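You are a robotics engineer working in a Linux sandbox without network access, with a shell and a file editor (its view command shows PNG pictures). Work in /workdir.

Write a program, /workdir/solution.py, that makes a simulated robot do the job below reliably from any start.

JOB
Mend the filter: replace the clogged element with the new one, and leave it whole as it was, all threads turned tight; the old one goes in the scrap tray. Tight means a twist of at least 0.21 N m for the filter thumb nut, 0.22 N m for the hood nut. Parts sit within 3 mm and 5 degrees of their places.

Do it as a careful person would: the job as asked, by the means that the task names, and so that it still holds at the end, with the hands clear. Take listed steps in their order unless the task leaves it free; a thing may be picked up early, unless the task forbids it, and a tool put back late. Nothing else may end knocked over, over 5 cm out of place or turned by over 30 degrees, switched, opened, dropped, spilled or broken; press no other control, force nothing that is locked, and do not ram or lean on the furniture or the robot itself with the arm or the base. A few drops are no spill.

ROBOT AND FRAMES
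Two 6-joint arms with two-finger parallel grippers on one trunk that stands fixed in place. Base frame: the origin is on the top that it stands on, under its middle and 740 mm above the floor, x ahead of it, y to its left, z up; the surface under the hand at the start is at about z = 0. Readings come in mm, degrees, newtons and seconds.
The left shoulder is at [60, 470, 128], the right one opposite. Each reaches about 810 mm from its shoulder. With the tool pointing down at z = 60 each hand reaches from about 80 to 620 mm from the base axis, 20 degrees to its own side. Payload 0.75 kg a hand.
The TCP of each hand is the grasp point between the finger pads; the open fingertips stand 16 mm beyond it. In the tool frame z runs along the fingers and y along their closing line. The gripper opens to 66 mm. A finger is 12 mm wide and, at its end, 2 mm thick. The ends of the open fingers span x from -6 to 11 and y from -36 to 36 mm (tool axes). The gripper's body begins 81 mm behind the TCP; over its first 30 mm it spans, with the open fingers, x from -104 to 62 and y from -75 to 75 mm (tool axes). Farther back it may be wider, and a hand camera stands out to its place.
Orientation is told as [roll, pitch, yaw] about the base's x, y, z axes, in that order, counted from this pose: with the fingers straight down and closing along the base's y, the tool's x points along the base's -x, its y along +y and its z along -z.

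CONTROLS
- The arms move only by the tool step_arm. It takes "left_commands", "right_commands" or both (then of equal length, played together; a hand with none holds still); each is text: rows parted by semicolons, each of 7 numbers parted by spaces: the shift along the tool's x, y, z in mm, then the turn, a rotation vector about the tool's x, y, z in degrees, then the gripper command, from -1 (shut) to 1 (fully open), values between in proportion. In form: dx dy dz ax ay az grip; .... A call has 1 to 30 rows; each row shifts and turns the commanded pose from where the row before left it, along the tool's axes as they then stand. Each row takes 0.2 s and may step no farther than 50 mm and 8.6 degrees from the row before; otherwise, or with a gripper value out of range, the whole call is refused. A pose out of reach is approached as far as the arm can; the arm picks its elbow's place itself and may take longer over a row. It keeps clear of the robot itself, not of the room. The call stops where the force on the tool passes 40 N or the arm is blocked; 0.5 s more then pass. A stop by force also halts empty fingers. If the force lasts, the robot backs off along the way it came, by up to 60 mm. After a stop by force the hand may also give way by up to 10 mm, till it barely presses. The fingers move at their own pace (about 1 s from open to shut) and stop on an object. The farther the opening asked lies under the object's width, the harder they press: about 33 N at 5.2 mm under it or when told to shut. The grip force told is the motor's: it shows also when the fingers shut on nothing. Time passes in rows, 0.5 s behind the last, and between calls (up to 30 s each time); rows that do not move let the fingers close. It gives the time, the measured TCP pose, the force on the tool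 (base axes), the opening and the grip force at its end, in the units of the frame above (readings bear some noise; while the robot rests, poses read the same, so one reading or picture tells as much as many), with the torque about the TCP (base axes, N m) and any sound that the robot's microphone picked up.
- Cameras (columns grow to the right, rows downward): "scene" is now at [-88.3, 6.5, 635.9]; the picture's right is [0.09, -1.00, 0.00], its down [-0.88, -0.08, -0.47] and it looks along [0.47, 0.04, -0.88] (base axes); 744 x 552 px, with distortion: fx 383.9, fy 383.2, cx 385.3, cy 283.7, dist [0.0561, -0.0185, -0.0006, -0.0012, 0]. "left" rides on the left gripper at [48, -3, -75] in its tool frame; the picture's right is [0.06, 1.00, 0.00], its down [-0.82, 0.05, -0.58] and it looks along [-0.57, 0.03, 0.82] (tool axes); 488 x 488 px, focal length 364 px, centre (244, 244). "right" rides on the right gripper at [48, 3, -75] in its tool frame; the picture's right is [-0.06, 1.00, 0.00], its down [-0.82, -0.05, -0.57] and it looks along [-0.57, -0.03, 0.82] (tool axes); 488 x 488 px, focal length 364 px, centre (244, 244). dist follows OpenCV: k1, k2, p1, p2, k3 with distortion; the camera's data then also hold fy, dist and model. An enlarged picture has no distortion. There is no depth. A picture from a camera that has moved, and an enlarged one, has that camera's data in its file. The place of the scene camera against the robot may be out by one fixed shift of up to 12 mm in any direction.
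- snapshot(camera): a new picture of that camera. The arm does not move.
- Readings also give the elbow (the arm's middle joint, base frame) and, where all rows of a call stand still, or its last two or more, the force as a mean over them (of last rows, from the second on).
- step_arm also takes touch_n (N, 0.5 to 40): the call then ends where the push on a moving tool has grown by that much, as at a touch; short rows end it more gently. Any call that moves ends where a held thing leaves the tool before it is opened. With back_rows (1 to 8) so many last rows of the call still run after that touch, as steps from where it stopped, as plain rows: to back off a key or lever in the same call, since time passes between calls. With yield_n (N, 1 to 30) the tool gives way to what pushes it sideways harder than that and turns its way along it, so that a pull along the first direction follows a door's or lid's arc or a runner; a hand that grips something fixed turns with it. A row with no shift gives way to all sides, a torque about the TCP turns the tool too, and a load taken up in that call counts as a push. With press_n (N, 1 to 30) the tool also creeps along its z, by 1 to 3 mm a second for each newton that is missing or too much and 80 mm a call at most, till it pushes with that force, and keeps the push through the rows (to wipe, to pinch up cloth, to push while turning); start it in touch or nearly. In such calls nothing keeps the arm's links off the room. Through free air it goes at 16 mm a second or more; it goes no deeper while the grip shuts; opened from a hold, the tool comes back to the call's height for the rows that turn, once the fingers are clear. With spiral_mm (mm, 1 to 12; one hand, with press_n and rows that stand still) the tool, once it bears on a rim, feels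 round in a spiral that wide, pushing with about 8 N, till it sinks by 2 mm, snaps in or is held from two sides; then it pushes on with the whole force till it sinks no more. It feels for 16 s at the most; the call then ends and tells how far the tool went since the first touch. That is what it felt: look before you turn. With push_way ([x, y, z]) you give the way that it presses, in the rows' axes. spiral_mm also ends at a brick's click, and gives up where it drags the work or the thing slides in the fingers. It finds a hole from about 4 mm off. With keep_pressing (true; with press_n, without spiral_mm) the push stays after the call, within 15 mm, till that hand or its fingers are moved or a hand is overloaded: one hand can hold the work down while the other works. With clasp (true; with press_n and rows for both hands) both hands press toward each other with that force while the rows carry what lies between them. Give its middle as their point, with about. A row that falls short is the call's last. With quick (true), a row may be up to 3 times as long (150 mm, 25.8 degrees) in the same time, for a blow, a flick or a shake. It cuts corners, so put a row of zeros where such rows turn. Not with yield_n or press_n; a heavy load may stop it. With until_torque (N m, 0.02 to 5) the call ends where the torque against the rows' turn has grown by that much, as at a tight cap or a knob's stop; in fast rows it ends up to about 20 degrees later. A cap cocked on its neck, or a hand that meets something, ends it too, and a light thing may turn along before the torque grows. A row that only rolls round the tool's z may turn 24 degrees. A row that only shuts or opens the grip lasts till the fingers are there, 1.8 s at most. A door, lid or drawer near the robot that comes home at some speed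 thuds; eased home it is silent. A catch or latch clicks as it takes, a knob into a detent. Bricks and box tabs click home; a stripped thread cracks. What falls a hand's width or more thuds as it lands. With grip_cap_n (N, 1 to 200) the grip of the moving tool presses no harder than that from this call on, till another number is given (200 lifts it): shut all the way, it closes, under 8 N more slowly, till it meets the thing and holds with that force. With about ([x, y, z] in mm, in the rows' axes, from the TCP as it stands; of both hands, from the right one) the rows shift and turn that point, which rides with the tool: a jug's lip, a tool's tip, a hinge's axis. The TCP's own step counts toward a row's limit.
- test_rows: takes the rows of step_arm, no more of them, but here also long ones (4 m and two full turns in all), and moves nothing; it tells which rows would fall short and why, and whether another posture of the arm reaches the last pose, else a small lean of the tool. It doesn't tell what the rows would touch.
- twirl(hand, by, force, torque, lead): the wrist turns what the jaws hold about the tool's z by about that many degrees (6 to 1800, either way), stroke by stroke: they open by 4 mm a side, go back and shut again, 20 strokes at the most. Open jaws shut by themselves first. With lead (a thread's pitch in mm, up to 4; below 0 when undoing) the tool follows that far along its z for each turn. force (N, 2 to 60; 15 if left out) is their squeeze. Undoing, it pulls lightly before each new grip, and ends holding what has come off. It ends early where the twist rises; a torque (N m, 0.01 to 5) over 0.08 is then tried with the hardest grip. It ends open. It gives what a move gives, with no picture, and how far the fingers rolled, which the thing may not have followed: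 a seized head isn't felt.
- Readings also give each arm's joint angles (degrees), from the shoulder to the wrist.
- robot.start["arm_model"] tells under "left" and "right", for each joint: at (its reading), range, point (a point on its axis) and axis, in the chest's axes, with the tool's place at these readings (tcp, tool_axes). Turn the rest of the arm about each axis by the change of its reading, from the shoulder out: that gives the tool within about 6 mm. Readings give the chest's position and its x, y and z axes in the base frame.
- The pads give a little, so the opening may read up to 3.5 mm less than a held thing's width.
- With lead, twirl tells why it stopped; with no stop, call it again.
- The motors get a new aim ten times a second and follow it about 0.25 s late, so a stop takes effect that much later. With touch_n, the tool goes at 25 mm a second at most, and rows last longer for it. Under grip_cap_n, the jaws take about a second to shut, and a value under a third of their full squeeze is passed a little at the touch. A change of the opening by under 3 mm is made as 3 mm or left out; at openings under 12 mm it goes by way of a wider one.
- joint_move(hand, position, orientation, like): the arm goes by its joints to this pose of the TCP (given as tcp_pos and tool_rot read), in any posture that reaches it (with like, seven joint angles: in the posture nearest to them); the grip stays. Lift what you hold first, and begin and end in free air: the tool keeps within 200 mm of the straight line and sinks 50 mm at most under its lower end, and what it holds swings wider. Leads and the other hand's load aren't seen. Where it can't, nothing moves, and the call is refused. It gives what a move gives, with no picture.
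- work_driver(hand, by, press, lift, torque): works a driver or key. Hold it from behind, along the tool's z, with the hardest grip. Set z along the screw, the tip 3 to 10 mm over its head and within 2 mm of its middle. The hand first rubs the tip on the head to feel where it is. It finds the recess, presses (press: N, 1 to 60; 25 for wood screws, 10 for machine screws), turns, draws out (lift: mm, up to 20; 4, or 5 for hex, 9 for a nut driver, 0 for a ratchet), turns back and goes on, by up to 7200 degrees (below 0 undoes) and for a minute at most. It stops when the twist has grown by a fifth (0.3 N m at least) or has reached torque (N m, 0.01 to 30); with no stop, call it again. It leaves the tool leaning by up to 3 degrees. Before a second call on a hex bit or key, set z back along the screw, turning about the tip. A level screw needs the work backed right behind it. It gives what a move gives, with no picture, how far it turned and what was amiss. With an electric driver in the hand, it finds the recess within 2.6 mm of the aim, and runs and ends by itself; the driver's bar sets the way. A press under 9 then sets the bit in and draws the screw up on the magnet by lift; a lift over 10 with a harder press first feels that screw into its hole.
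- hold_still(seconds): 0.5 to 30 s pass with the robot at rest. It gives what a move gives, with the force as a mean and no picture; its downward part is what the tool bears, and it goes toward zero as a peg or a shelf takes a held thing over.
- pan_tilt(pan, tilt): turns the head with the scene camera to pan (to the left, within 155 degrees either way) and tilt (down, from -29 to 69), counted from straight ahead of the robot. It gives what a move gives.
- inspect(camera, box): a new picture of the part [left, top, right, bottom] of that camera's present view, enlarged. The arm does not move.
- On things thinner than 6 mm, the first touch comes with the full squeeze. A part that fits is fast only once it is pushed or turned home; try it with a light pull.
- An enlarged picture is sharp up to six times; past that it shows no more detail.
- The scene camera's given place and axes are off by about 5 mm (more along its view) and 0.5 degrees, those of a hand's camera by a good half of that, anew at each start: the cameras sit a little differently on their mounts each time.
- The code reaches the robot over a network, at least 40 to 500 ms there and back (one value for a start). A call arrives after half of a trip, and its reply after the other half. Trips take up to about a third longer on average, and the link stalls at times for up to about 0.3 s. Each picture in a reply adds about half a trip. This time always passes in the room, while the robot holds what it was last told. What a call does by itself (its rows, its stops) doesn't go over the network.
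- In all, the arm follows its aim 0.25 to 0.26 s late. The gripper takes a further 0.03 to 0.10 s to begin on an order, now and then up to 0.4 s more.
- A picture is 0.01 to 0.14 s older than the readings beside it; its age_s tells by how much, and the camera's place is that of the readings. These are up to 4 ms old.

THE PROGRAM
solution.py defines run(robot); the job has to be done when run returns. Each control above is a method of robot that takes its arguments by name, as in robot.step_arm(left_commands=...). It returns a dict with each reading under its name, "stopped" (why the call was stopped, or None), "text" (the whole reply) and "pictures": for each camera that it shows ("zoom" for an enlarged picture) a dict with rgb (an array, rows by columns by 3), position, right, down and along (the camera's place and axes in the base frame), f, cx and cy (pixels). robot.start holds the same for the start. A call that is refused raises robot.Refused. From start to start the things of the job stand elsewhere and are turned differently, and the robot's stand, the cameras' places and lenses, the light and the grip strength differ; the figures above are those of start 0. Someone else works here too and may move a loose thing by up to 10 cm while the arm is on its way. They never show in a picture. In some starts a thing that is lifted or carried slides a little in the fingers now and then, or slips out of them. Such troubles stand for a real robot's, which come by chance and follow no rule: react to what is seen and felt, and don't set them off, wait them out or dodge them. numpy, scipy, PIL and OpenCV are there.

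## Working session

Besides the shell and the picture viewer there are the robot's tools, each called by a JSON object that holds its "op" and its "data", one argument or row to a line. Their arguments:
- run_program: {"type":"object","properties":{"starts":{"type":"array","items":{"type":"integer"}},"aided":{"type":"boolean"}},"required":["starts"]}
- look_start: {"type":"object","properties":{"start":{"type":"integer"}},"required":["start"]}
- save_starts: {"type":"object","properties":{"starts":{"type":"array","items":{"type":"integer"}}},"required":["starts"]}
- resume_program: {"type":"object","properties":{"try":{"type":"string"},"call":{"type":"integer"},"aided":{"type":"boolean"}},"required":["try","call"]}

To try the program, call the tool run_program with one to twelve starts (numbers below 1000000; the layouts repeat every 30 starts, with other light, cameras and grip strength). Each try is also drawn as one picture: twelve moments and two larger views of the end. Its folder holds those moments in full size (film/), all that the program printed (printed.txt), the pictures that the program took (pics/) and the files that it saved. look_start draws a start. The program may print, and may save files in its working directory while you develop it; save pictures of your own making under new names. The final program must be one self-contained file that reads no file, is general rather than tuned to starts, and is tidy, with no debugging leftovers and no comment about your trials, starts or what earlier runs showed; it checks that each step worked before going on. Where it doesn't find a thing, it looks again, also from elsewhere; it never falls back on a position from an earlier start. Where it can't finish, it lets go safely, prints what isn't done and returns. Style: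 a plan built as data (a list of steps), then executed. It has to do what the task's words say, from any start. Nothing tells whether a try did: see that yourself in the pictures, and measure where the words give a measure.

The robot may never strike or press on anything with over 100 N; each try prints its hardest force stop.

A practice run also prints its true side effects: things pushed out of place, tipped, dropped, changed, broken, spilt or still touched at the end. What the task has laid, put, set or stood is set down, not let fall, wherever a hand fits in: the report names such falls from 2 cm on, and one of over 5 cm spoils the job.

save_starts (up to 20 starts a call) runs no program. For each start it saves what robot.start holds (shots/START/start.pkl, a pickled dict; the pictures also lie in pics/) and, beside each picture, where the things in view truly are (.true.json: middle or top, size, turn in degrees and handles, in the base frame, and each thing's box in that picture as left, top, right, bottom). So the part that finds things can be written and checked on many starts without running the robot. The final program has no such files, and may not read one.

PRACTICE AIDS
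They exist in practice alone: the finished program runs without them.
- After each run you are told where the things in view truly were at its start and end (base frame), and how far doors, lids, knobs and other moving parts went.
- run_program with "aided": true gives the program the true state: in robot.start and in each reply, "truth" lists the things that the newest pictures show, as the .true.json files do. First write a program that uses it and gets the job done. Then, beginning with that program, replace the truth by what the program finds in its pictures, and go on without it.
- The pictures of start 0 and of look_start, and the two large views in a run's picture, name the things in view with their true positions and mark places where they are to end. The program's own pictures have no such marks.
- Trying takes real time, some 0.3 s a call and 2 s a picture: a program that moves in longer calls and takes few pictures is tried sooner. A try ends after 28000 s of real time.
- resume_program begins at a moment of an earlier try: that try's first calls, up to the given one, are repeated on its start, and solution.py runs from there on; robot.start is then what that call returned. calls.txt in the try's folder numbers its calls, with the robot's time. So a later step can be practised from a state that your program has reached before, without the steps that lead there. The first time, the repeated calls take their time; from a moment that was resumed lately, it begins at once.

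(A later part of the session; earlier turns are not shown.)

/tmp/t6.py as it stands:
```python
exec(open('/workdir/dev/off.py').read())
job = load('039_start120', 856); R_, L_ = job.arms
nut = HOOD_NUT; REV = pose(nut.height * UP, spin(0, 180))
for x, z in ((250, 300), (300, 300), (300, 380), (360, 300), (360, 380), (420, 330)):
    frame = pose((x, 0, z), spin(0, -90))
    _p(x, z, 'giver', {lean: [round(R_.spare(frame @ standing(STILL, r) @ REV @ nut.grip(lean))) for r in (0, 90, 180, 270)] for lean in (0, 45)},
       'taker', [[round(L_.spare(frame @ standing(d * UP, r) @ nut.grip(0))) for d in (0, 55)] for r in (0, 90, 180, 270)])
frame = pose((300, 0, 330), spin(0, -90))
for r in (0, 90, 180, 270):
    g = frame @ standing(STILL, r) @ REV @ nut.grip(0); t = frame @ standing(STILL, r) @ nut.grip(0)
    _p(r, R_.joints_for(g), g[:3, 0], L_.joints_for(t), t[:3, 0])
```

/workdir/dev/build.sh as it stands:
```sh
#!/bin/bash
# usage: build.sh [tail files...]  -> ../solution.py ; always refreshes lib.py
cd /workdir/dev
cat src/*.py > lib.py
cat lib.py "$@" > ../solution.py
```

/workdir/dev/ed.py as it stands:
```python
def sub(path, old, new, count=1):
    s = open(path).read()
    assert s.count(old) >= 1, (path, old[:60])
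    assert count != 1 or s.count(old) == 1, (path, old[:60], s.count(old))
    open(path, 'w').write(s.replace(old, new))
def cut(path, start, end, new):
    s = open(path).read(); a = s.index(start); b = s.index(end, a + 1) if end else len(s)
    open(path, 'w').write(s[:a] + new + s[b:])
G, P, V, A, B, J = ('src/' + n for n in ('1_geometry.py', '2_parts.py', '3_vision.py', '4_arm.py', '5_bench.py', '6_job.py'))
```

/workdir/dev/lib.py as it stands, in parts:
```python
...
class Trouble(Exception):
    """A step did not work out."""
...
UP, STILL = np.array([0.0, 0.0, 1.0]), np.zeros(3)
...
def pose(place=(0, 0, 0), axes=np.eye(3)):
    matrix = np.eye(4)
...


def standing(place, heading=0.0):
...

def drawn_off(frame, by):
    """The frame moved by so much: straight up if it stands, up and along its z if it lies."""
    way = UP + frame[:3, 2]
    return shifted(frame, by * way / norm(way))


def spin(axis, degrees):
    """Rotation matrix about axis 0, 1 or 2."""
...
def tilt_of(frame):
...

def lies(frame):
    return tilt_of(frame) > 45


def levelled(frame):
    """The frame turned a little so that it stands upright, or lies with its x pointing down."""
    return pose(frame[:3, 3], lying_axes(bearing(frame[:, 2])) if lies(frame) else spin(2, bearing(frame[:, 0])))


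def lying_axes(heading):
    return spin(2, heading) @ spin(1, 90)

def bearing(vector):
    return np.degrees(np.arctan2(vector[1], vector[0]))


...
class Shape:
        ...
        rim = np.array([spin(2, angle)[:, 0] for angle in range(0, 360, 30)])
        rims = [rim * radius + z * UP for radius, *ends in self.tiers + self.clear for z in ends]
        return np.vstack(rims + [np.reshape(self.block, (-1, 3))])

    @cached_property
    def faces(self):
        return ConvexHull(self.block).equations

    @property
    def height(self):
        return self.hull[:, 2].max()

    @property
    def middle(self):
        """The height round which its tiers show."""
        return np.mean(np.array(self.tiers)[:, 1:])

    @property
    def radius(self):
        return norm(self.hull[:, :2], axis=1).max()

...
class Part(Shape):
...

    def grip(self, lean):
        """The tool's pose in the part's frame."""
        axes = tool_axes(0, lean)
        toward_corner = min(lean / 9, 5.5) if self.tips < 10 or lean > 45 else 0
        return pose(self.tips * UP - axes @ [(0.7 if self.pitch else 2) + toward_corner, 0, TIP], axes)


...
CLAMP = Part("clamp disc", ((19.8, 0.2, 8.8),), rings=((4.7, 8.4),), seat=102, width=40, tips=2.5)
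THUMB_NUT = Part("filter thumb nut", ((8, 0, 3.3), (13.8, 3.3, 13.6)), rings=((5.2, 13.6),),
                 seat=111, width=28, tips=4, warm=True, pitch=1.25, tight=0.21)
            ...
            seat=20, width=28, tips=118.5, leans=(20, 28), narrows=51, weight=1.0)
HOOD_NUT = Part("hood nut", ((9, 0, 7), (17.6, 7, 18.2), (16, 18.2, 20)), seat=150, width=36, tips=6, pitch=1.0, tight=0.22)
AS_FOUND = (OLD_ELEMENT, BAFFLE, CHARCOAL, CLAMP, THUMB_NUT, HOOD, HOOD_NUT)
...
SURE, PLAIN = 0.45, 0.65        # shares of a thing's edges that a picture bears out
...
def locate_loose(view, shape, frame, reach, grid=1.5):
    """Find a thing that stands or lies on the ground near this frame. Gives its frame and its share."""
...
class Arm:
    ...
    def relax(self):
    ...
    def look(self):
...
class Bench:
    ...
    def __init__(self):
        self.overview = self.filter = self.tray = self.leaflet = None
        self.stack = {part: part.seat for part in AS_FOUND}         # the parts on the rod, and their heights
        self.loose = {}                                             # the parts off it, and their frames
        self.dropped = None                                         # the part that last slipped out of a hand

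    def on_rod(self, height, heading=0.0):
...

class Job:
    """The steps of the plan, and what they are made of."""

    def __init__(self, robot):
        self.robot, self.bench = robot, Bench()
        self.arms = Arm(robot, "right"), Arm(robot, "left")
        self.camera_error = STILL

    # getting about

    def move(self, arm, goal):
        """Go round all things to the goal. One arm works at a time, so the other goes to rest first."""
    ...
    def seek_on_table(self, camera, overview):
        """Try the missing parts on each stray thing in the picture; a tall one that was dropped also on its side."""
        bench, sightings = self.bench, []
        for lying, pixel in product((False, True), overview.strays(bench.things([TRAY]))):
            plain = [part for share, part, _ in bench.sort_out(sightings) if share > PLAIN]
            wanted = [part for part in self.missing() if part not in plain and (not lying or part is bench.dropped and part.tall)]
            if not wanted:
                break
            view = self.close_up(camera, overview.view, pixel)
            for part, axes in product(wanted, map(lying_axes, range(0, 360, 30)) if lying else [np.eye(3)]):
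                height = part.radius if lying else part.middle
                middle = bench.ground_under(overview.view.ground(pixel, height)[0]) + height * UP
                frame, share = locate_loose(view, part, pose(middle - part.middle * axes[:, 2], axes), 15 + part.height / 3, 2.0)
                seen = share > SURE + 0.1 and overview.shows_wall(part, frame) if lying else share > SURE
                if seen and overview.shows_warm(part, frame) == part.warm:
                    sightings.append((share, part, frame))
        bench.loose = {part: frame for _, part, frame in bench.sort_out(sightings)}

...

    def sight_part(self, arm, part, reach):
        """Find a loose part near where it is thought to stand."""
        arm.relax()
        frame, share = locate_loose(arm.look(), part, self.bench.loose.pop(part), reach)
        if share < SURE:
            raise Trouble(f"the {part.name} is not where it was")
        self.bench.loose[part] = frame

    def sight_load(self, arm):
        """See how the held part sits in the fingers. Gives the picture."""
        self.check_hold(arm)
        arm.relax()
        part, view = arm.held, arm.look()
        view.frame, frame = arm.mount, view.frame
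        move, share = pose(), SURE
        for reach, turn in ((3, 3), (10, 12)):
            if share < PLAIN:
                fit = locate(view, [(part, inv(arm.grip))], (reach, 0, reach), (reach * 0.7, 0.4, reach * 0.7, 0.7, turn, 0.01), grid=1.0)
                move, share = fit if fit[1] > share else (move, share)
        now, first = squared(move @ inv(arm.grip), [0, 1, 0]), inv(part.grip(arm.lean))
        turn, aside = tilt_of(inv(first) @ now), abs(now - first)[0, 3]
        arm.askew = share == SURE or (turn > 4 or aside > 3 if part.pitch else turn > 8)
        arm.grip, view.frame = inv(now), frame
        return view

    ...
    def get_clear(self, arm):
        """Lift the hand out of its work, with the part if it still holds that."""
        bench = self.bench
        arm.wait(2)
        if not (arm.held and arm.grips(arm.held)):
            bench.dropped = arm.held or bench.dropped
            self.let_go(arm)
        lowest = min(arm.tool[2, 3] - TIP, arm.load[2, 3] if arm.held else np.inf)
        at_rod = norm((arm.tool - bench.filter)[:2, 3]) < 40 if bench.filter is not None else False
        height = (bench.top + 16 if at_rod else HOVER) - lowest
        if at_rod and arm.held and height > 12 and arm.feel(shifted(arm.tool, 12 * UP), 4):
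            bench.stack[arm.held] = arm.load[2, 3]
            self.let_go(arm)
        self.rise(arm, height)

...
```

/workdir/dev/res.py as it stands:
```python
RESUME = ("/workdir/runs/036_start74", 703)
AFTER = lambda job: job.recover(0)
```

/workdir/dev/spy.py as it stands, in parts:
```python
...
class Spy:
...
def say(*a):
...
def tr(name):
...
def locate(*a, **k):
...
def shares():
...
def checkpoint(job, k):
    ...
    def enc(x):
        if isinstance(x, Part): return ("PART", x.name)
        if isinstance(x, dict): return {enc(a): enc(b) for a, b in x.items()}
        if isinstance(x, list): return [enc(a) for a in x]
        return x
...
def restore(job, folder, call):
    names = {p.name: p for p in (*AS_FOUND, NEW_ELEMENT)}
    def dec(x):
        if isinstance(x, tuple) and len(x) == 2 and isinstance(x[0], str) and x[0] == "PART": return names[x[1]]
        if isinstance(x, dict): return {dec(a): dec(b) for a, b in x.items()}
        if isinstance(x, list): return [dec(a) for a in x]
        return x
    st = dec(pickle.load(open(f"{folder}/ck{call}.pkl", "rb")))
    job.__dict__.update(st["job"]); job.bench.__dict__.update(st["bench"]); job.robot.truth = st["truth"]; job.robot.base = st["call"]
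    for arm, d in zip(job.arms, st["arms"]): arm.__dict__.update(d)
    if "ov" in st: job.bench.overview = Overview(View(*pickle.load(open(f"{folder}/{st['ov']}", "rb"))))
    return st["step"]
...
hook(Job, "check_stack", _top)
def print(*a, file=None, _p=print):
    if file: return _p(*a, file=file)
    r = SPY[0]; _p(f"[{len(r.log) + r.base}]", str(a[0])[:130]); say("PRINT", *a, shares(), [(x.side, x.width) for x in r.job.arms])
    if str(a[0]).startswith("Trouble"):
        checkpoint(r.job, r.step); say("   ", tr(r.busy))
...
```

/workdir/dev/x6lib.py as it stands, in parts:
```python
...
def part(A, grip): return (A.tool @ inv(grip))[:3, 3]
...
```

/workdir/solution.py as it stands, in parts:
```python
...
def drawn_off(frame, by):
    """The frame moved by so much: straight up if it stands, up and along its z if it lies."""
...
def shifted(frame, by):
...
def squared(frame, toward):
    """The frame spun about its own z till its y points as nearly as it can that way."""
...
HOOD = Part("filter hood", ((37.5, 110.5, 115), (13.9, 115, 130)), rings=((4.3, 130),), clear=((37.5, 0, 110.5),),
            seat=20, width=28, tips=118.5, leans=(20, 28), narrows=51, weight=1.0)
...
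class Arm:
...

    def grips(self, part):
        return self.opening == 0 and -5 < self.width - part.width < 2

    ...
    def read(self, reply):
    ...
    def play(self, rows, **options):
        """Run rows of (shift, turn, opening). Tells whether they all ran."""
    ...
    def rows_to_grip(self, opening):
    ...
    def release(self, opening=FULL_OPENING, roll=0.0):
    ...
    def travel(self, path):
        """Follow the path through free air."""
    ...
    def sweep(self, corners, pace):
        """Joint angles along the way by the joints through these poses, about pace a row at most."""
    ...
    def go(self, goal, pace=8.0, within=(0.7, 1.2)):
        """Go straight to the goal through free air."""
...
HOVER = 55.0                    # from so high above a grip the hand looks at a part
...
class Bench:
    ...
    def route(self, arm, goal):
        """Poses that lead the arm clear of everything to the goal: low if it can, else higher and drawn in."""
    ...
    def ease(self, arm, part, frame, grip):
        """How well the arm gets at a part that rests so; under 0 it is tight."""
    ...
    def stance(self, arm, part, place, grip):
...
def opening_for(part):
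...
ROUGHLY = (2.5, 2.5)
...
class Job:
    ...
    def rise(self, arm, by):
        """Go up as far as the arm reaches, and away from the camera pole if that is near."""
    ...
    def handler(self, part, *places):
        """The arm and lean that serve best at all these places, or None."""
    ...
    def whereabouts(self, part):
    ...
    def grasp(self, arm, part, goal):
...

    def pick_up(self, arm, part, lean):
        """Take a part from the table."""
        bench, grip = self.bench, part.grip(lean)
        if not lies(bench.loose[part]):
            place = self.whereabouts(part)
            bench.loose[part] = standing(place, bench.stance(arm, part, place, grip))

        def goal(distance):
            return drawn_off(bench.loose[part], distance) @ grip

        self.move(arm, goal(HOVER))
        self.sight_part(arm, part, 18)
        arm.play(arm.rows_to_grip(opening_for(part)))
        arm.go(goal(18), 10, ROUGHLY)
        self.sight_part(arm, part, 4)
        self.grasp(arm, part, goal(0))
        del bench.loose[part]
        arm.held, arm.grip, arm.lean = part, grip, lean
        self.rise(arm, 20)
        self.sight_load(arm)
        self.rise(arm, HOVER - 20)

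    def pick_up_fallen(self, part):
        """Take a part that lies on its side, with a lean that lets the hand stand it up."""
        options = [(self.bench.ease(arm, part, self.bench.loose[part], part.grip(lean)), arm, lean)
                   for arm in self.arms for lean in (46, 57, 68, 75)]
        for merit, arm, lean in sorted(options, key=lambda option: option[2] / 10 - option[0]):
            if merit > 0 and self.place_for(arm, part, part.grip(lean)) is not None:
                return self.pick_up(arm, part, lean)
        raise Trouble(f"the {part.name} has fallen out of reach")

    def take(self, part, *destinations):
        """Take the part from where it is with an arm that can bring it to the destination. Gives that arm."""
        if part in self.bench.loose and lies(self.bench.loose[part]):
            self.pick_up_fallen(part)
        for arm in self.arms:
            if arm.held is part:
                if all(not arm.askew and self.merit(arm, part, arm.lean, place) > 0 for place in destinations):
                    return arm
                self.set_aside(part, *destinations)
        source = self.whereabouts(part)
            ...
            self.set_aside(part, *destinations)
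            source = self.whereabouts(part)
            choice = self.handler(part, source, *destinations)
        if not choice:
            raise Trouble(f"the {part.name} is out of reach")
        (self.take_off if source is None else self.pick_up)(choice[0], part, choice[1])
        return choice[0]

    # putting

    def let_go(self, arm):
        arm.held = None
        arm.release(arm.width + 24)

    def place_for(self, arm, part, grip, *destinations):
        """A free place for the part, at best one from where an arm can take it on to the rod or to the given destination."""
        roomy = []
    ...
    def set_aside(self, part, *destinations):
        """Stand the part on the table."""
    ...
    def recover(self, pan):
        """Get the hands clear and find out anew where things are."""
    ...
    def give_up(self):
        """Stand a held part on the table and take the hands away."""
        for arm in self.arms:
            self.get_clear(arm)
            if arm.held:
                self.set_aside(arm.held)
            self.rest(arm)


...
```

```bash
cd /workdir/dev; ls ../runs/039_start120 ../runs/039_start114 ../runs/039_start113 | grep ck | tr '\n' ' '; sed -i 's/856/846/' /tmp/t6.py; python3 /tmp/t6.py
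```

```text
ck0.pkl ck109.pkl ck1147.pkl ck139.pkl ck1413.pkl ck1694.pkl ck1978.pkl ck215.pkl ck233.pkl ck251.pkl ck268.pkl ck285.pkl ck301.pkl ck325.pkl ck344.pkl ck367.pkl ck38.pkl ck424.pkl ck445.pkl ck536.pkl ck579.pkl ck618.pkl ck663.pkl ck731.pkl ck809.pkl ck831.pkl ck845.pkl ck97.pkl ck0.pkl ck1068.pkl ck116.pkl ck1175.pkl ck1190.pkl ck1224.pkl ck1259.pkl ck1298.pkl ck1462.pkl ck147.pkl ck1604.pkl ck219.pkl ck237.pkl ck254.pkl ck278.pkl ck303.pkl ck330.pkl ck350.pkl ck378.pkl ck39.pkl ck397.pkl ck500.pkl ck547.pkl ck593.pkl ck636.pkl ck661.pkl ck719.pkl ck948.pkl ck0.pkl ck1153.pkl ck134.pkl ck1438.pkl ck166.pkl ck1742.pkl ck2047.pkl ck2364.pkl ck272.pkl ck302.pkl ck321.pkl ck348.pkl ck37.pkl ck380.pkl ck410.pkl ck473.pkl ck529.pkl ck590.pkl ck638.pkl ck684.pkl ck755.pkl ck823.pkl ck846.pkl 250 300 giver {0: [61, 60, 60, 61], 45: [61, 55, 8, 25]} taker [[53, 44], [53, 44], [53, 44], [53, 44]]
300 300 giver {0: [68, 68, 68, 68], 45: [63, 47, -10, 43]} taker [[60, 51], [60, 51], [60, 51], [60, 51]]
300 380 giver {0: [74, 74, 5, 74], 45: [21, 21, -21, 45]} taker [[72, 64], [72, 63], [10, 6], [72, 64]]
360 300 giver {0: [75, 75, 54, 75], 45: [60, 34, -39, 58]} taker [[70, 62], [70, 62], [63, 62], [70, 62]]
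360 380 giver {0: [63, 63, -11, 63], 45: [30, -4, -21, 59]} taker [[72, 74], [72, 74], [-2, 0], [72, 74]]
420 330 giver {0: [57, 57, 9, 57], 45: [23, -6, -21, 58]} taker [[67, 75], [67, 75], [21, 25], [67, 75]]
0 [ 48.1   3.7 104.5 111.1  45.6 -26.4] [-1.  0.  0.] [ 47.8  -2.2 111.9 108.9  43.1 -28.1] [-1.  0.  0.]
90 [ 48.2   3.6 104.7 111.3  45.6  63.4] [-0. -0.  1.] [ 47.8  -2.2 112.1 109.1  43.1  61.7] [-0. -0.  1.]
180 [ 48.2   3.5 104.7 111.3  45.4 153.5] [ 1. -0.  0.] [ 47.9  -2.4 112.1 109.1  43.  151.8] [ 1. -0.  0.]
270 [  48.2    3.6  104.6  111.1   45.5 -116.3] [ 0.  0. -1.] [  47.8   -2.3  111.9  108.9   43.  -118. ] [ 0.  0. -1.]
```

```bash
cd /workdir/dev; python3 - <<'EOF'
from ed import *
sub(G, '''    """The frame moved by so much: straight up if it stands, up and along its z if it lies."""
    way = UP + frame[:3, 2]
''', '''    """The frame moved by so much: straight up if it stands, up and along its z if it lies."""
    way = UP + frame[:3, 2] * lies(frame)
''')
cut(G, "def lies(frame):", "def bearing(", '''def lies(frame):
    return 45 < tilt_of(frame) < 135


def levelled(frame):
    """The frame turned a little so that it stands on one end, or lies with its x pointing down."""
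    return pose(frame[:3, 3], spin(2, bearing(frame[:, 1]) - 90) @ spin(1, 90 * round(tilt_of(frame) / 90)))


''')
sub(P, '''    @property
    def tall(self):
        return self.height > 1.5 * self.radius
''', '''    @property
    def reversal(self):
        """The change of its frame that swaps its ends."""
        return pose(self.height * UP, spin(0, 180))
''')
sub(P, '''    def grip(self, lean):''', '''    @property
    def may_lie(self):
        return self.height > 15 and not self.pitch

    def grip(self, lean):''')
sub(P, '''((8, 0, 3.3), (13.8, 3.3, 13.6)), rings=((5.2, 13.6),),''', '''((9, 0, 3.8), (13.8, 3.8, 13.6)), rings=((5.2, 0), (5.2, 13.6)),''')
sub(P, '''(16, 18.2, 20)), seat=150, width=36,''', '''(16, 18.2, 20)), rings=((3.2, 0),),
                seat=150, width=36,''')
sub(B, '''        self.dropped = None                                         # the part that last slipped out of a hand
''', '''        self.dropped = set()                                        # the parts that have slipped out of a hand
''')
sub(J, '''            bench.dropped = arm.held or bench.dropped
''', '''            bench.dropped.add(arm.held)
''')
sub(J, "a tall one that was dropped also on its side", "one that was dropped also on its side")
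sub(J, "part is bench.dropped and part.tall)]", "part in bench.dropped and part.may_lie)]")
sub(J, "map(lying_axes, range(0, 360, 30)) if lying else [np.eye(3)]):", "ON_ITS_SIDE if lying else [np.eye(3)]):")
sub(J, "\n\n\nclass Job:", '''
ON_ITS_SIDE = [spin(2, heading) @ spin(1, 90) for heading in range(0, 360, 30)]
MEETING = (330, 0, 310)         # where one hand passes a part to the other


class Job:''')
cut(J, "    def sight_part(", "    def sight_load(", '''    def sight_part(self, arm, part, reach):
        """Find a loose part near where it is thought to be. A nut that was dropped may be upside down."""
        arm.relax()
        view, start = arm.look(), self.bench.loose.pop(part)
        fits = [locate_loose(view, part, start, reach)]
        if part.pitch and part in self.bench.dropped:
            fits.append(locate_loose(view, part, start @ part.reversal @ standing(STILL, 180), reach))
        frame, share = max(fits, key=lambda fit: fit[1] - 0.05 * fit[0][2, 2])
        if share < SURE:
            raise Trouble(f"the {part.name} is not where it was")
        self.bench.loose[part] = frame

''')
EOF
grep -n "lying_axes" src/*.py
```

```text
(no output)
```

```bash
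cd /workdir/dev; python3 - <<'EOF'
from ed import *
sub(J, "start @ part.reversal @ standing(STILL, 180), reach))", "start @ part.reversal, reach))")
cut(J, "    def pick_up(self", "    # putting", '''    def pick_up(self, arm, part, lean):
        """Take a part from the table."""
        bench = self.bench
        if not lies(bench.loose[part]):
            place = self.whereabouts(part)
            bench.loose[part] = standing(place, bench.stance(arm, part, place, part.grip(lean)))

        def grip():
            return part.reversal @ part.grip(lean) if tilt_of(bench.loose[part]) > 135 else part.grip(lean)

        def goal(distance):
            return drawn_off(bench.loose[part], distance) @ grip()

        self.move(arm, goal(HOVER))
        self.sight_part(arm, part, 18)
        arm.play(arm.rows_to_grip(opening_for(part)))
        arm.go(goal(18), 10, ROUGHLY)
        self.sight_part(arm, part, 4)
        self.grasp(arm, part, goal(0))
        arm.held, arm.grip, arm.lean = part, grip(), lean
        del bench.loose[part]
        self.rise(arm, 20)
        self.sight_load(arm)
        self.rise(arm, HOVER - 20)

    def pick_up_fallen(self, part):
        """Take a part that lies on its side, with a lean that lets the hand stand it up. Only the hood's ends differ."""
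        bench = self.bench
        frames = [bench.loose[part]] + [bench.loose[part] @ part.reversal] * (part is not HOOD)
        options = [(bench.ease(arm, part, frame, part.grip(lean)), arm, frame, lean)
                   for arm, frame, lean in product(self.arms, frames, (46, 57, 68, 75))]
        for merit, arm, frame, lean in sorted(options, key=lambda option: option[3] / 10 - option[0]):
            if merit > 0 and self.place_for(arm, part, part.grip(lean)) is not None:
                bench.loose[part] = frame
                return self.pick_up(arm, part, lean)
        raise Trouble(f"the {part.name} has fallen out of reach")

    def hand_over(self, giver):
        """Pass a nut that is held upside down to the other hand, which so gets it the right way up."""
        nut, (taker,) = giver.held, set(self.arms) - {giver}
        self.move(giver, squared(pose(MEETING, spin(0, -90 * giver.mirror)), giver.mirror * UP) @ giver.grip)
        self.sight_load(giver)
        frame = squared(giver.load, (taker.mirror, 0, 0))

        def goal(distance):
            return frame @ shifted(nut.grip(0), distance * UP)

        taker.release(opening_for(nut))
        taker.travel(taker.sweep(self.bench.route(taker, goal(HOVER)), 34))
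        try:
            for distance, reach, grid in ((HOVER, 16, 2.0), (18, 4, 1.0)):
                taker.go(goal(distance), 10, ROUGHLY)
                taker.relax()
                move, share = locate(taker.look(), [(nut, frame)], (reach,) * 3, (3, 3, 3, 2, 0.01, 2), grid=grid)
                if share < SURE:
                    raise Trouble(f"the {taker.side} hand can't make out the {nut.name}")
                frame = move @ frame
            self.grasp(taker, nut, goal(0))
            taker.held, taker.grip, taker.lean = nut, nut.grip(0), 0
            self.let_go(giver)
        finally:
            if not taker.held:
                taker.release()
            taker.go(goal(HOVER), 10, ROUGHLY)
        self.sight_load(taker)

    def take(self, part, *destinations):
        """Take the part from where it is with an arm that can bring it to the destination. Gives that arm."""
        if part in self.bench.loose and lies(self.bench.loose[part]):
            self.pick_up_fallen(part)
        for arm in self.arms:
            if arm.held is part and arm.upside_down:
                self.hand_over(arm)
        for arm in self.arms:
            if arm.held is part:
                if all(not arm.askew and self.merit(arm, part, arm.lean, place) > 0 for place in destinations):
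                    return arm
                self.set_aside(part, *destinations)
        source = self.whereabouts(part)
        choice = self.handler(part, source, *destinations)
        if not choice and destinations:
            self.set_aside(part, *destinations)
            source = self.whereabouts(part)
            choice = self.handler(part, source, *destinations)
        if not choice:
            raise Trouble(f"the {part.name} is out of reach")
        arm, lean = choice
        (self.take_off if source is None else self.pick_up)(arm, part, lean)
        return self.take(part, *destinations) if arm.upside_down else arm

''')
sub(A, '''    def grips(self, part):''', '''    @property
    def upside_down(self):
        """Whether the held part has its underside toward the wrist."""
        return self.grip[2, 2] > 0

    def grips(self, part):''')
sub(J, '''            if arm.held:
                self.set_aside(arm.held)
''', '''            if arm.held:
                arm.grip = arm.held.reversal @ arm.grip if arm.upside_down else arm.grip
                self.set_aside(arm.held)
''')
s=open('spy.py').read()
s=s.replace('''        if isinstance(x, list): return [enc(a) for a in x]''','''        if isinstance(x, (list, set)): return type(x)(enc(a) for a in x)''').replace('''        if isinstance(x, list): return [dec(a) for a in x]''','''        if isinstance(x, (list, set)): return type(x)(dec(a) for a in x)''')
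s=s.replace('''    for arm, d in zip(job.arms, st["arms"])''','''    if not isinstance(job.bench.dropped, set): job.bench.dropped = {job.bench.dropped}
    for arm, d in zip(job.arms, st["arms"])''')
s=s.replace('''def print(*a, file=None''','''_grasp = Job.grasp
def _g2(j, arm, part, goal):
    for o in j.arms:
        if o is not arm and o.held: say("  handover", shares(), "seen - giver", (goal @ inv(part.grip(0)) - o.load)[:3, 3], (goal @ inv(part.grip(0)) - o.load)[:3, 2] * 57, tr(part.name))
    return _grasp(j, arm, part, goal)
Job.grasp = _g2
def print(*a, file=None''')
open('spy.py','w').write(s)
open('res.py','w').write('RESUME = ("/workdir/runs/039_start120", 846)\nAFTER = lambda job: job.recover(0)\n')
EOF
./build.sh spy.py res.py; python3 -c "import ast;ast.parse(open('../solution.py').read())"; sed -n 844,848p ../runs/039_start120/calls.txt
```

```text
844 1453.0 s step_arm
845 1455.0 s step_arm
846 1457.7 s hold_still
847 1460.3 s hold_still
848 1462.3 s step_arm
```

{"op": "resume_program", "data": {
  "try": "039_start120",
  "call": 846,
  "aided": true
}}

```text
start 120: the program ran to its end; ended at 1822 s after 186 calls; force stops 0; side effects: none; picture: runs/040_start120/film.png
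truly, at the start (base frame, mm): new element middle [269.0, -170.0, 23.0], turned -55.0 degrees; baffle disc middle [270.0, 0.0, 78.0], turned -90.0 degrees; charcoal cartridge middle [270.0, 0.0, 92.0], turned -90.0 degrees; filter hood middle [270.0, 0.0, 85.0], turned -90.0 degrees; hood nut middle [270.0, 0.0, 160.0], turned -90.0 degrees; clogged element middle [270.0, 0.0, 51.0], turned -90.0 degrees; scrap tray top [167.0, 188.0, 4.0], turned -63.0 degrees; scrap tray middle [167.0, 188.0, 15.0], turned -63.0 degrees; filter leaflet middle [611.0, -2.0, 133.0], turned -93.0 degrees
truly, at the end (base frame, mm): new element middle [270.0, 0.0, 51.0], turned -69.0 degrees; baffle disc middle [269.0, -1.0, 78.0], turned -89.0 degrees; charcoal cartridge middle [270.0, -1.0, 92.0], turned -169.0 degrees; filter hood middle [271.0, 0.0, 85.0], turned -92.0 degrees; hood nut middle [270.0, 0.0, 160.0], turned 172.0 degrees; clogged element middle [164.0, 185.0, 27.0], turned -17.0 degrees; scrap tray top [168.0, 186.0, 4.0], turned -63.0 degrees
[1032] The filter is mended.
```

```bash
cd /workdir/dev; cut -c1-220 ../runs/040_start120/log.txt | head -50
```

```text
[854]   tray 1.00 [171.6 181.2] old true [168.0, 186.0] z0.0 tilt 0 yaw -63.0
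[856]   on table scene [0.77, 0.69, 0.15] {'clogged element': [168.0, 180.0, 5.0], 'hood nut': [295.0, 108.0, -1.0]}
[856]   survey {'clogged element': ([168.0, 180.0, 5.0], 0), 'hood nut': ([295.0, 108.0, -1.0], 0)} tray [171.6 181.2] leaflet [524.9  -0.9]
[856] == put_on hood nut t 1475.7
[859]   part [0.47, 0.89] [300.6 106.7  20.1]  true [293.0, 113.0] z0.0 tilt 180 yaw -178.0
[863]   part [0.93, 0.6] [300.6 106.8  20.6]  true [293.0, 113.0] z0.0 tilt 180 yaw -178.0
[869]   grasp left w 34.8 miss [-0.2 -0.3  0.5]
[872]   load [0.91] lean 0 slid [ 4.1 -0.1  8.3] [ -0.  179.3   0. ] w 34.8 at [300.1 107.1  41.9] true [292.0, 113.0] z21.0 tilt 180 yaw -178.0
[877]   load [0.84] lean 0 slid [ 4.2 -0.1  8. ] [  0.  179.3  -0.2] w 34.8 at [331.9   1.5 306.7] true [322.0, -4.0] z280.0 tilt 90 yaw 180.0
[885]   handover [0.8, 0.79] seen - giver [-3.2 -0.8 -0.4] [-0.8  0.  -0.2] true [322.0, -4.0] z280.0 tilt 90 yaw -180.0
[890]   grasp right w 34.8 miss [ 0.8 -0.5  1.3]
[894]   load [0.89] lean 0 slid [ 0.2  0.  -0.7] [-0.2  0.8  0. ] w 34.8 at [326.8 -55.1 305.8] true [321.0, -59.0] z279.0 tilt 91 yaw -179.0
[902]   load [0.89] lean 0 slid [ 0.2  0.  -0.7] [-0.3  1.   0. ] w 34.8 at [275.4  -5.8 168.3] true [270.0, 0.0] z167.0 tilt 1 yaw 68.0
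[902]   cal right 0.76 [0.  1.7 0.1] [ 0.8 -0.6  0.6 -2.  -1.3  0.5  3.2 -2.  -0.2]
[906]   feel True F [11.4 27.1 10.7] tw -0.04 load [273.7  -4.1 157.2]
[910]   feel True F [-10.6 -24.9 -14.4] tw -0.03 load [274.6  -4.6 156.4]
[914]   cal right 0.75 [ 0.2 -0.3 -0.3] [ 0.8 -0.5  0.6 -2.1 -1.3  0.5  3.3 -2.3 -0.4]
[914]   top hood nut [0.84] z 155.3 true [270.0, 0.0] z155.0 tilt 0 yaw 127.0
[914] == tighten hood nut t 1587.7
[920]   cal left 0.79 [-0.9  1.  -0.1] [ 0.1 -0.2 -0.3  1.1  2.6  0.5 18.2 -2.4 -1.4]
[920]   top hood nut [0.81] z 155.3 true [270.0, 0.0] z155.0 tilt 0 yaw 127.0
[927]   grasp left w 34.2 miss [-1.2  0.   1. ]
[935]   grasp left w 34.5 miss [-1.4 -0.2  1.4]
[946]   grasp left w 34.8 miss [-1.1 -0.5  0.1]
[952]   grasp left w 34.2 miss [-1.3 -1.2  0.1]
[971]   grasp left w 34.8 miss [-1.1  0.4  1.2]
[996]   grasp left w 34.5 miss [-1.3 -1.5  2.1]
[1015]   grasp left w 34.5 miss [-1.1 -0.2 -0.9]
[1022]   draw_up 0.48 of (np.float64(0.4199113412744361),) q6 128
[1027]   cal left 0.76 [-2.  -1.3 -0.5] [ 0.2 -0.1 -0.2  1.1  2.6  0.6 16.8 -3.5 -1.4]
[1027]   top hood nut [0.86] z 150.0 true [270.0, 0.0] z150.0 tilt 0 yaw 172.0
[1027] == withdraw None t 1811.6
[1031]   tray 1.00 [171.1 183.1] old true [168.0, 186.0] z0.0 tilt 0 yaw -63.0
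[1032]   on table scene [0.77] {'clogged element': [168.0, 180.0, 5.0]}
[1032]   survey {'clogged element': ([168.0, 180.0, 5.0], 0)} tray [171.1 183.1] leaflet [524.5  -0.8]
[1032] PRINT The filter is mended. [] [('right', 58.6), ('left', 58.3)]
```

```bash
cd /workdir/dev; printf 'RESUME = ("/workdir/runs/039_start114", 661)\nAFTER = lambda job: job.recover(0)\n' > res.py; ./build.sh spy.py res.py
```

```text
(no output)
```

{"op": "resume_program", "data": {
  "try": "039_start114",
  "call": 661,
  "aided": true
}}

```text
start 114: the program ran to its end; ended at 1935 s after 394 calls; force stops 0; side effects: none; picture: runs/041_start114/film.png
truly, at the start (base frame, mm): new element middle [320.0, -257.0, 23.0], turned 6.0 degrees; baffle disc middle [270.0, -100.0, 78.0], turned -90.0 degrees; charcoal cartridge middle [270.0, -100.0, 92.0], turned -90.0 degrees; filter hood middle [270.0, -100.0, 85.0], turned -90.0 degrees; hood nut middle [270.0, -100.0, 160.0], turned -90.0 degrees; clogged element middle [270.0, -100.0, 51.0], turned -90.0 degrees; scrap tray top [290.0, 93.0, 4.0], turned -83.0 degrees; filter leaflet middle [620.0, -149.0, 133.0], turned -87.0 degrees
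truly, at the end (base frame, mm): new element middle [270.0, -99.0, 51.0], turned 69.0 degrees; baffle disc middle [270.0, -100.0, 78.0], turned -84.0 degrees; charcoal cartridge middle [269.0, -100.0, 92.0], turned -83.0 degrees; clamp disc middle [270.0, -101.0, 106.0], turned -26.0 degrees; filter hood middle [270.0, -100.0, 85.0], turned -86.0 degrees; filter thumb nut middle [270.0, -100.0, 118.0], turned 82.0 degrees; hood nut middle [270.0, -100.0, 160.0], turned -17.0 degrees; clogged element middle [293.0, 88.0, 27.0], turned -75.0 degrees; scrap tray top [290.0, 93.0, 4.0], turned -83.0 degrees
[1055] The filter is mended.
```

```bash
cd /workdir/dev; grep -v "tray\|on table\|survey" ../runs/041_start114/log.txt | cut -c1-200 | head -32
```

```text
[680] == put_on filter thumb nut t 1169.9
[683]   part [0.86, 0.94] [ 511.  -134.    15.2]  true [505.0, -132.0] z0.0 tilt 180 yaw -155.0
[687]   part [0.83, 0.74] [ 510.7 -134.3   16.1]  true [505.0, -132.0] z0.0 tilt 180 yaw -155.0
[694]   grasp right w 26.2 miss [-0.2  0.7 -1.1]
[697]   load [0.9] lean 20 slid [-2.2  0.   4. ] [   0.  -179.5    0.1] w 26.2 at [ 510.3 -134.5   36.9] true [505.0, -132.0] z20.0 tilt 180 yaw -155.0
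[702]   load [0.87] lean 20 slid [-2.   0.   3.7] [   0.  -179.7    0.1] w 26.2 at [330.6  -0.4 306.8] true [325.0, 11.0] z287.0 tilt 91 yaw 179.0
[709]   handover [0.87, 0.91] seen - giver [-5.3 -1.2 -2.5] [ 0.6 -0.  -0.2] true [325.0, 11.0] z287.0 tilt 91 yaw 179.0
[716]   grasp left w 26.4 miss [1.  0.6 0.7]
[720]   load [0.98] lean 0 slid [ 0.7 -0.1 -1.5] [ 0.   1.5 -0. ] w 26.4 at [326.7  54.8 304.1] true [327.0, 66.0] z286.0 tilt 91 yaw 179.0
[727]   load [0.89] lean 0 slid [ 0.6 -0.1 -1.6] [ 0.   0.7 -0. ] w 26.4 at [164.   59.8  58.5] true [162.0, 64.0] z59.0 tilt 0 yaw 73.0
[735]   feel True F [ 0.4 -3.5 18.6] tw 0.06 load [168.8  60.3  -0.8]
[739]   part [0.93, 0.53] [168.4  60.   -1.3]  true [166.0, 64.0] z0.0 tilt 0 yaw 74.0
[747]   part [0.94, 0.54] [169.1  60.4   0.8]  true [166.0, 64.0] z0.0 tilt 0 yaw 74.0
[751]   part [0.94, 0.52] [169.3  60.5   1.1]  true [166.0, 64.0] z0.0 tilt 0 yaw 74.0
[757]   grasp right w 26.5 miss [-0.6  0.3 -0.2]
[760]   load [0.91] lean 0 slid [ 0.5  0.1 -0.3] [-0.1  0.8  0. ] w 26.5 at [169.3  61.   20.4] true [166.0, 65.0] z19.0 tilt 0 yaw 74.0
[768]   load [0.94] lean 0 slid [ 0.5  0.1 -0.3] [-0.1  0.9  0. ] w 26.5 at [ 272.4 -106.8  167.3] true [270.0, -100.0] z166.0 tilt 2 yaw -127.0
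[768]   cal right 0.73 [ 1.6  2.  -0. ] [ 0.  -0.2  0.2  1.5  1.6 -3.1 14.7 -4.9  2.1]
[781]   feel True F [ 3.4  5.9 20. ] tw -0.08 load [ 273.5 -103.8  120.4]
[785]   feel True F [ -6.3 -11.9 -28.1] tw -0.05 load [ 275.3 -105.5  122.4]
[789]   cal right 0.75 [-1.   1.4 -0.5] [ 0.1 -0.2  0.2  1.5  1.6 -3.1 13.9 -3.6  1.8]
[789]   top filter thumb nut [0.86] z 117.6 true [270.0, -100.0] z118.0 tilt 0 yaw -78.0
[790] == tighten filter thumb nut t 1367.7
[795]   cal right 0.68 [-0.  -2.1 -0.6] [ 0.1 -0.2  0.3  1.5  1.7 -3.1 14.  -5.2  1.7]
[795]   top filter thumb nut [0.95] z 117.6 true [270.0, -100.0] z118.0 tilt 0 yaw -78.0
[800]   grasp right w 26.2 miss [-0.9 -0.1  1.1]
[808]   grasp right w 26.9 miss [-0.3  0.1 -0.2]
[816]   grasp right w 26.9 miss [-0.2  0.  -0.6]
[825]   grasp right w 26.4 miss [-0.3  0.2 -0.5]
[834]   grasp right w 26.9 miss [-0.4  0.4 -0.2]
[841]   grasp right w 26.7 miss [-0.   0.2  0.6]
[851]   grasp right w 26.4 miss [-0.3  0.2 -0.3]
```

```bash
cd /workdir/dev; ./build.sh; rm -rf src_042; cp -r src src_042; python3 -m pyflakes ../solution.py 2>&1 | head; tail -5 ../solution.py; wc -l ../solution.py
```

```text
python3.13: No module named pyflakes
        if not job.carry_out(step, *arguments):
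            job.carry_out(Job.give_up)
            print("Not done: " + "; ".join(words for words, *_ in PLAN[number:]) + ".")
            return
    print("The filter is mended.")
1701 ../solution.py
```

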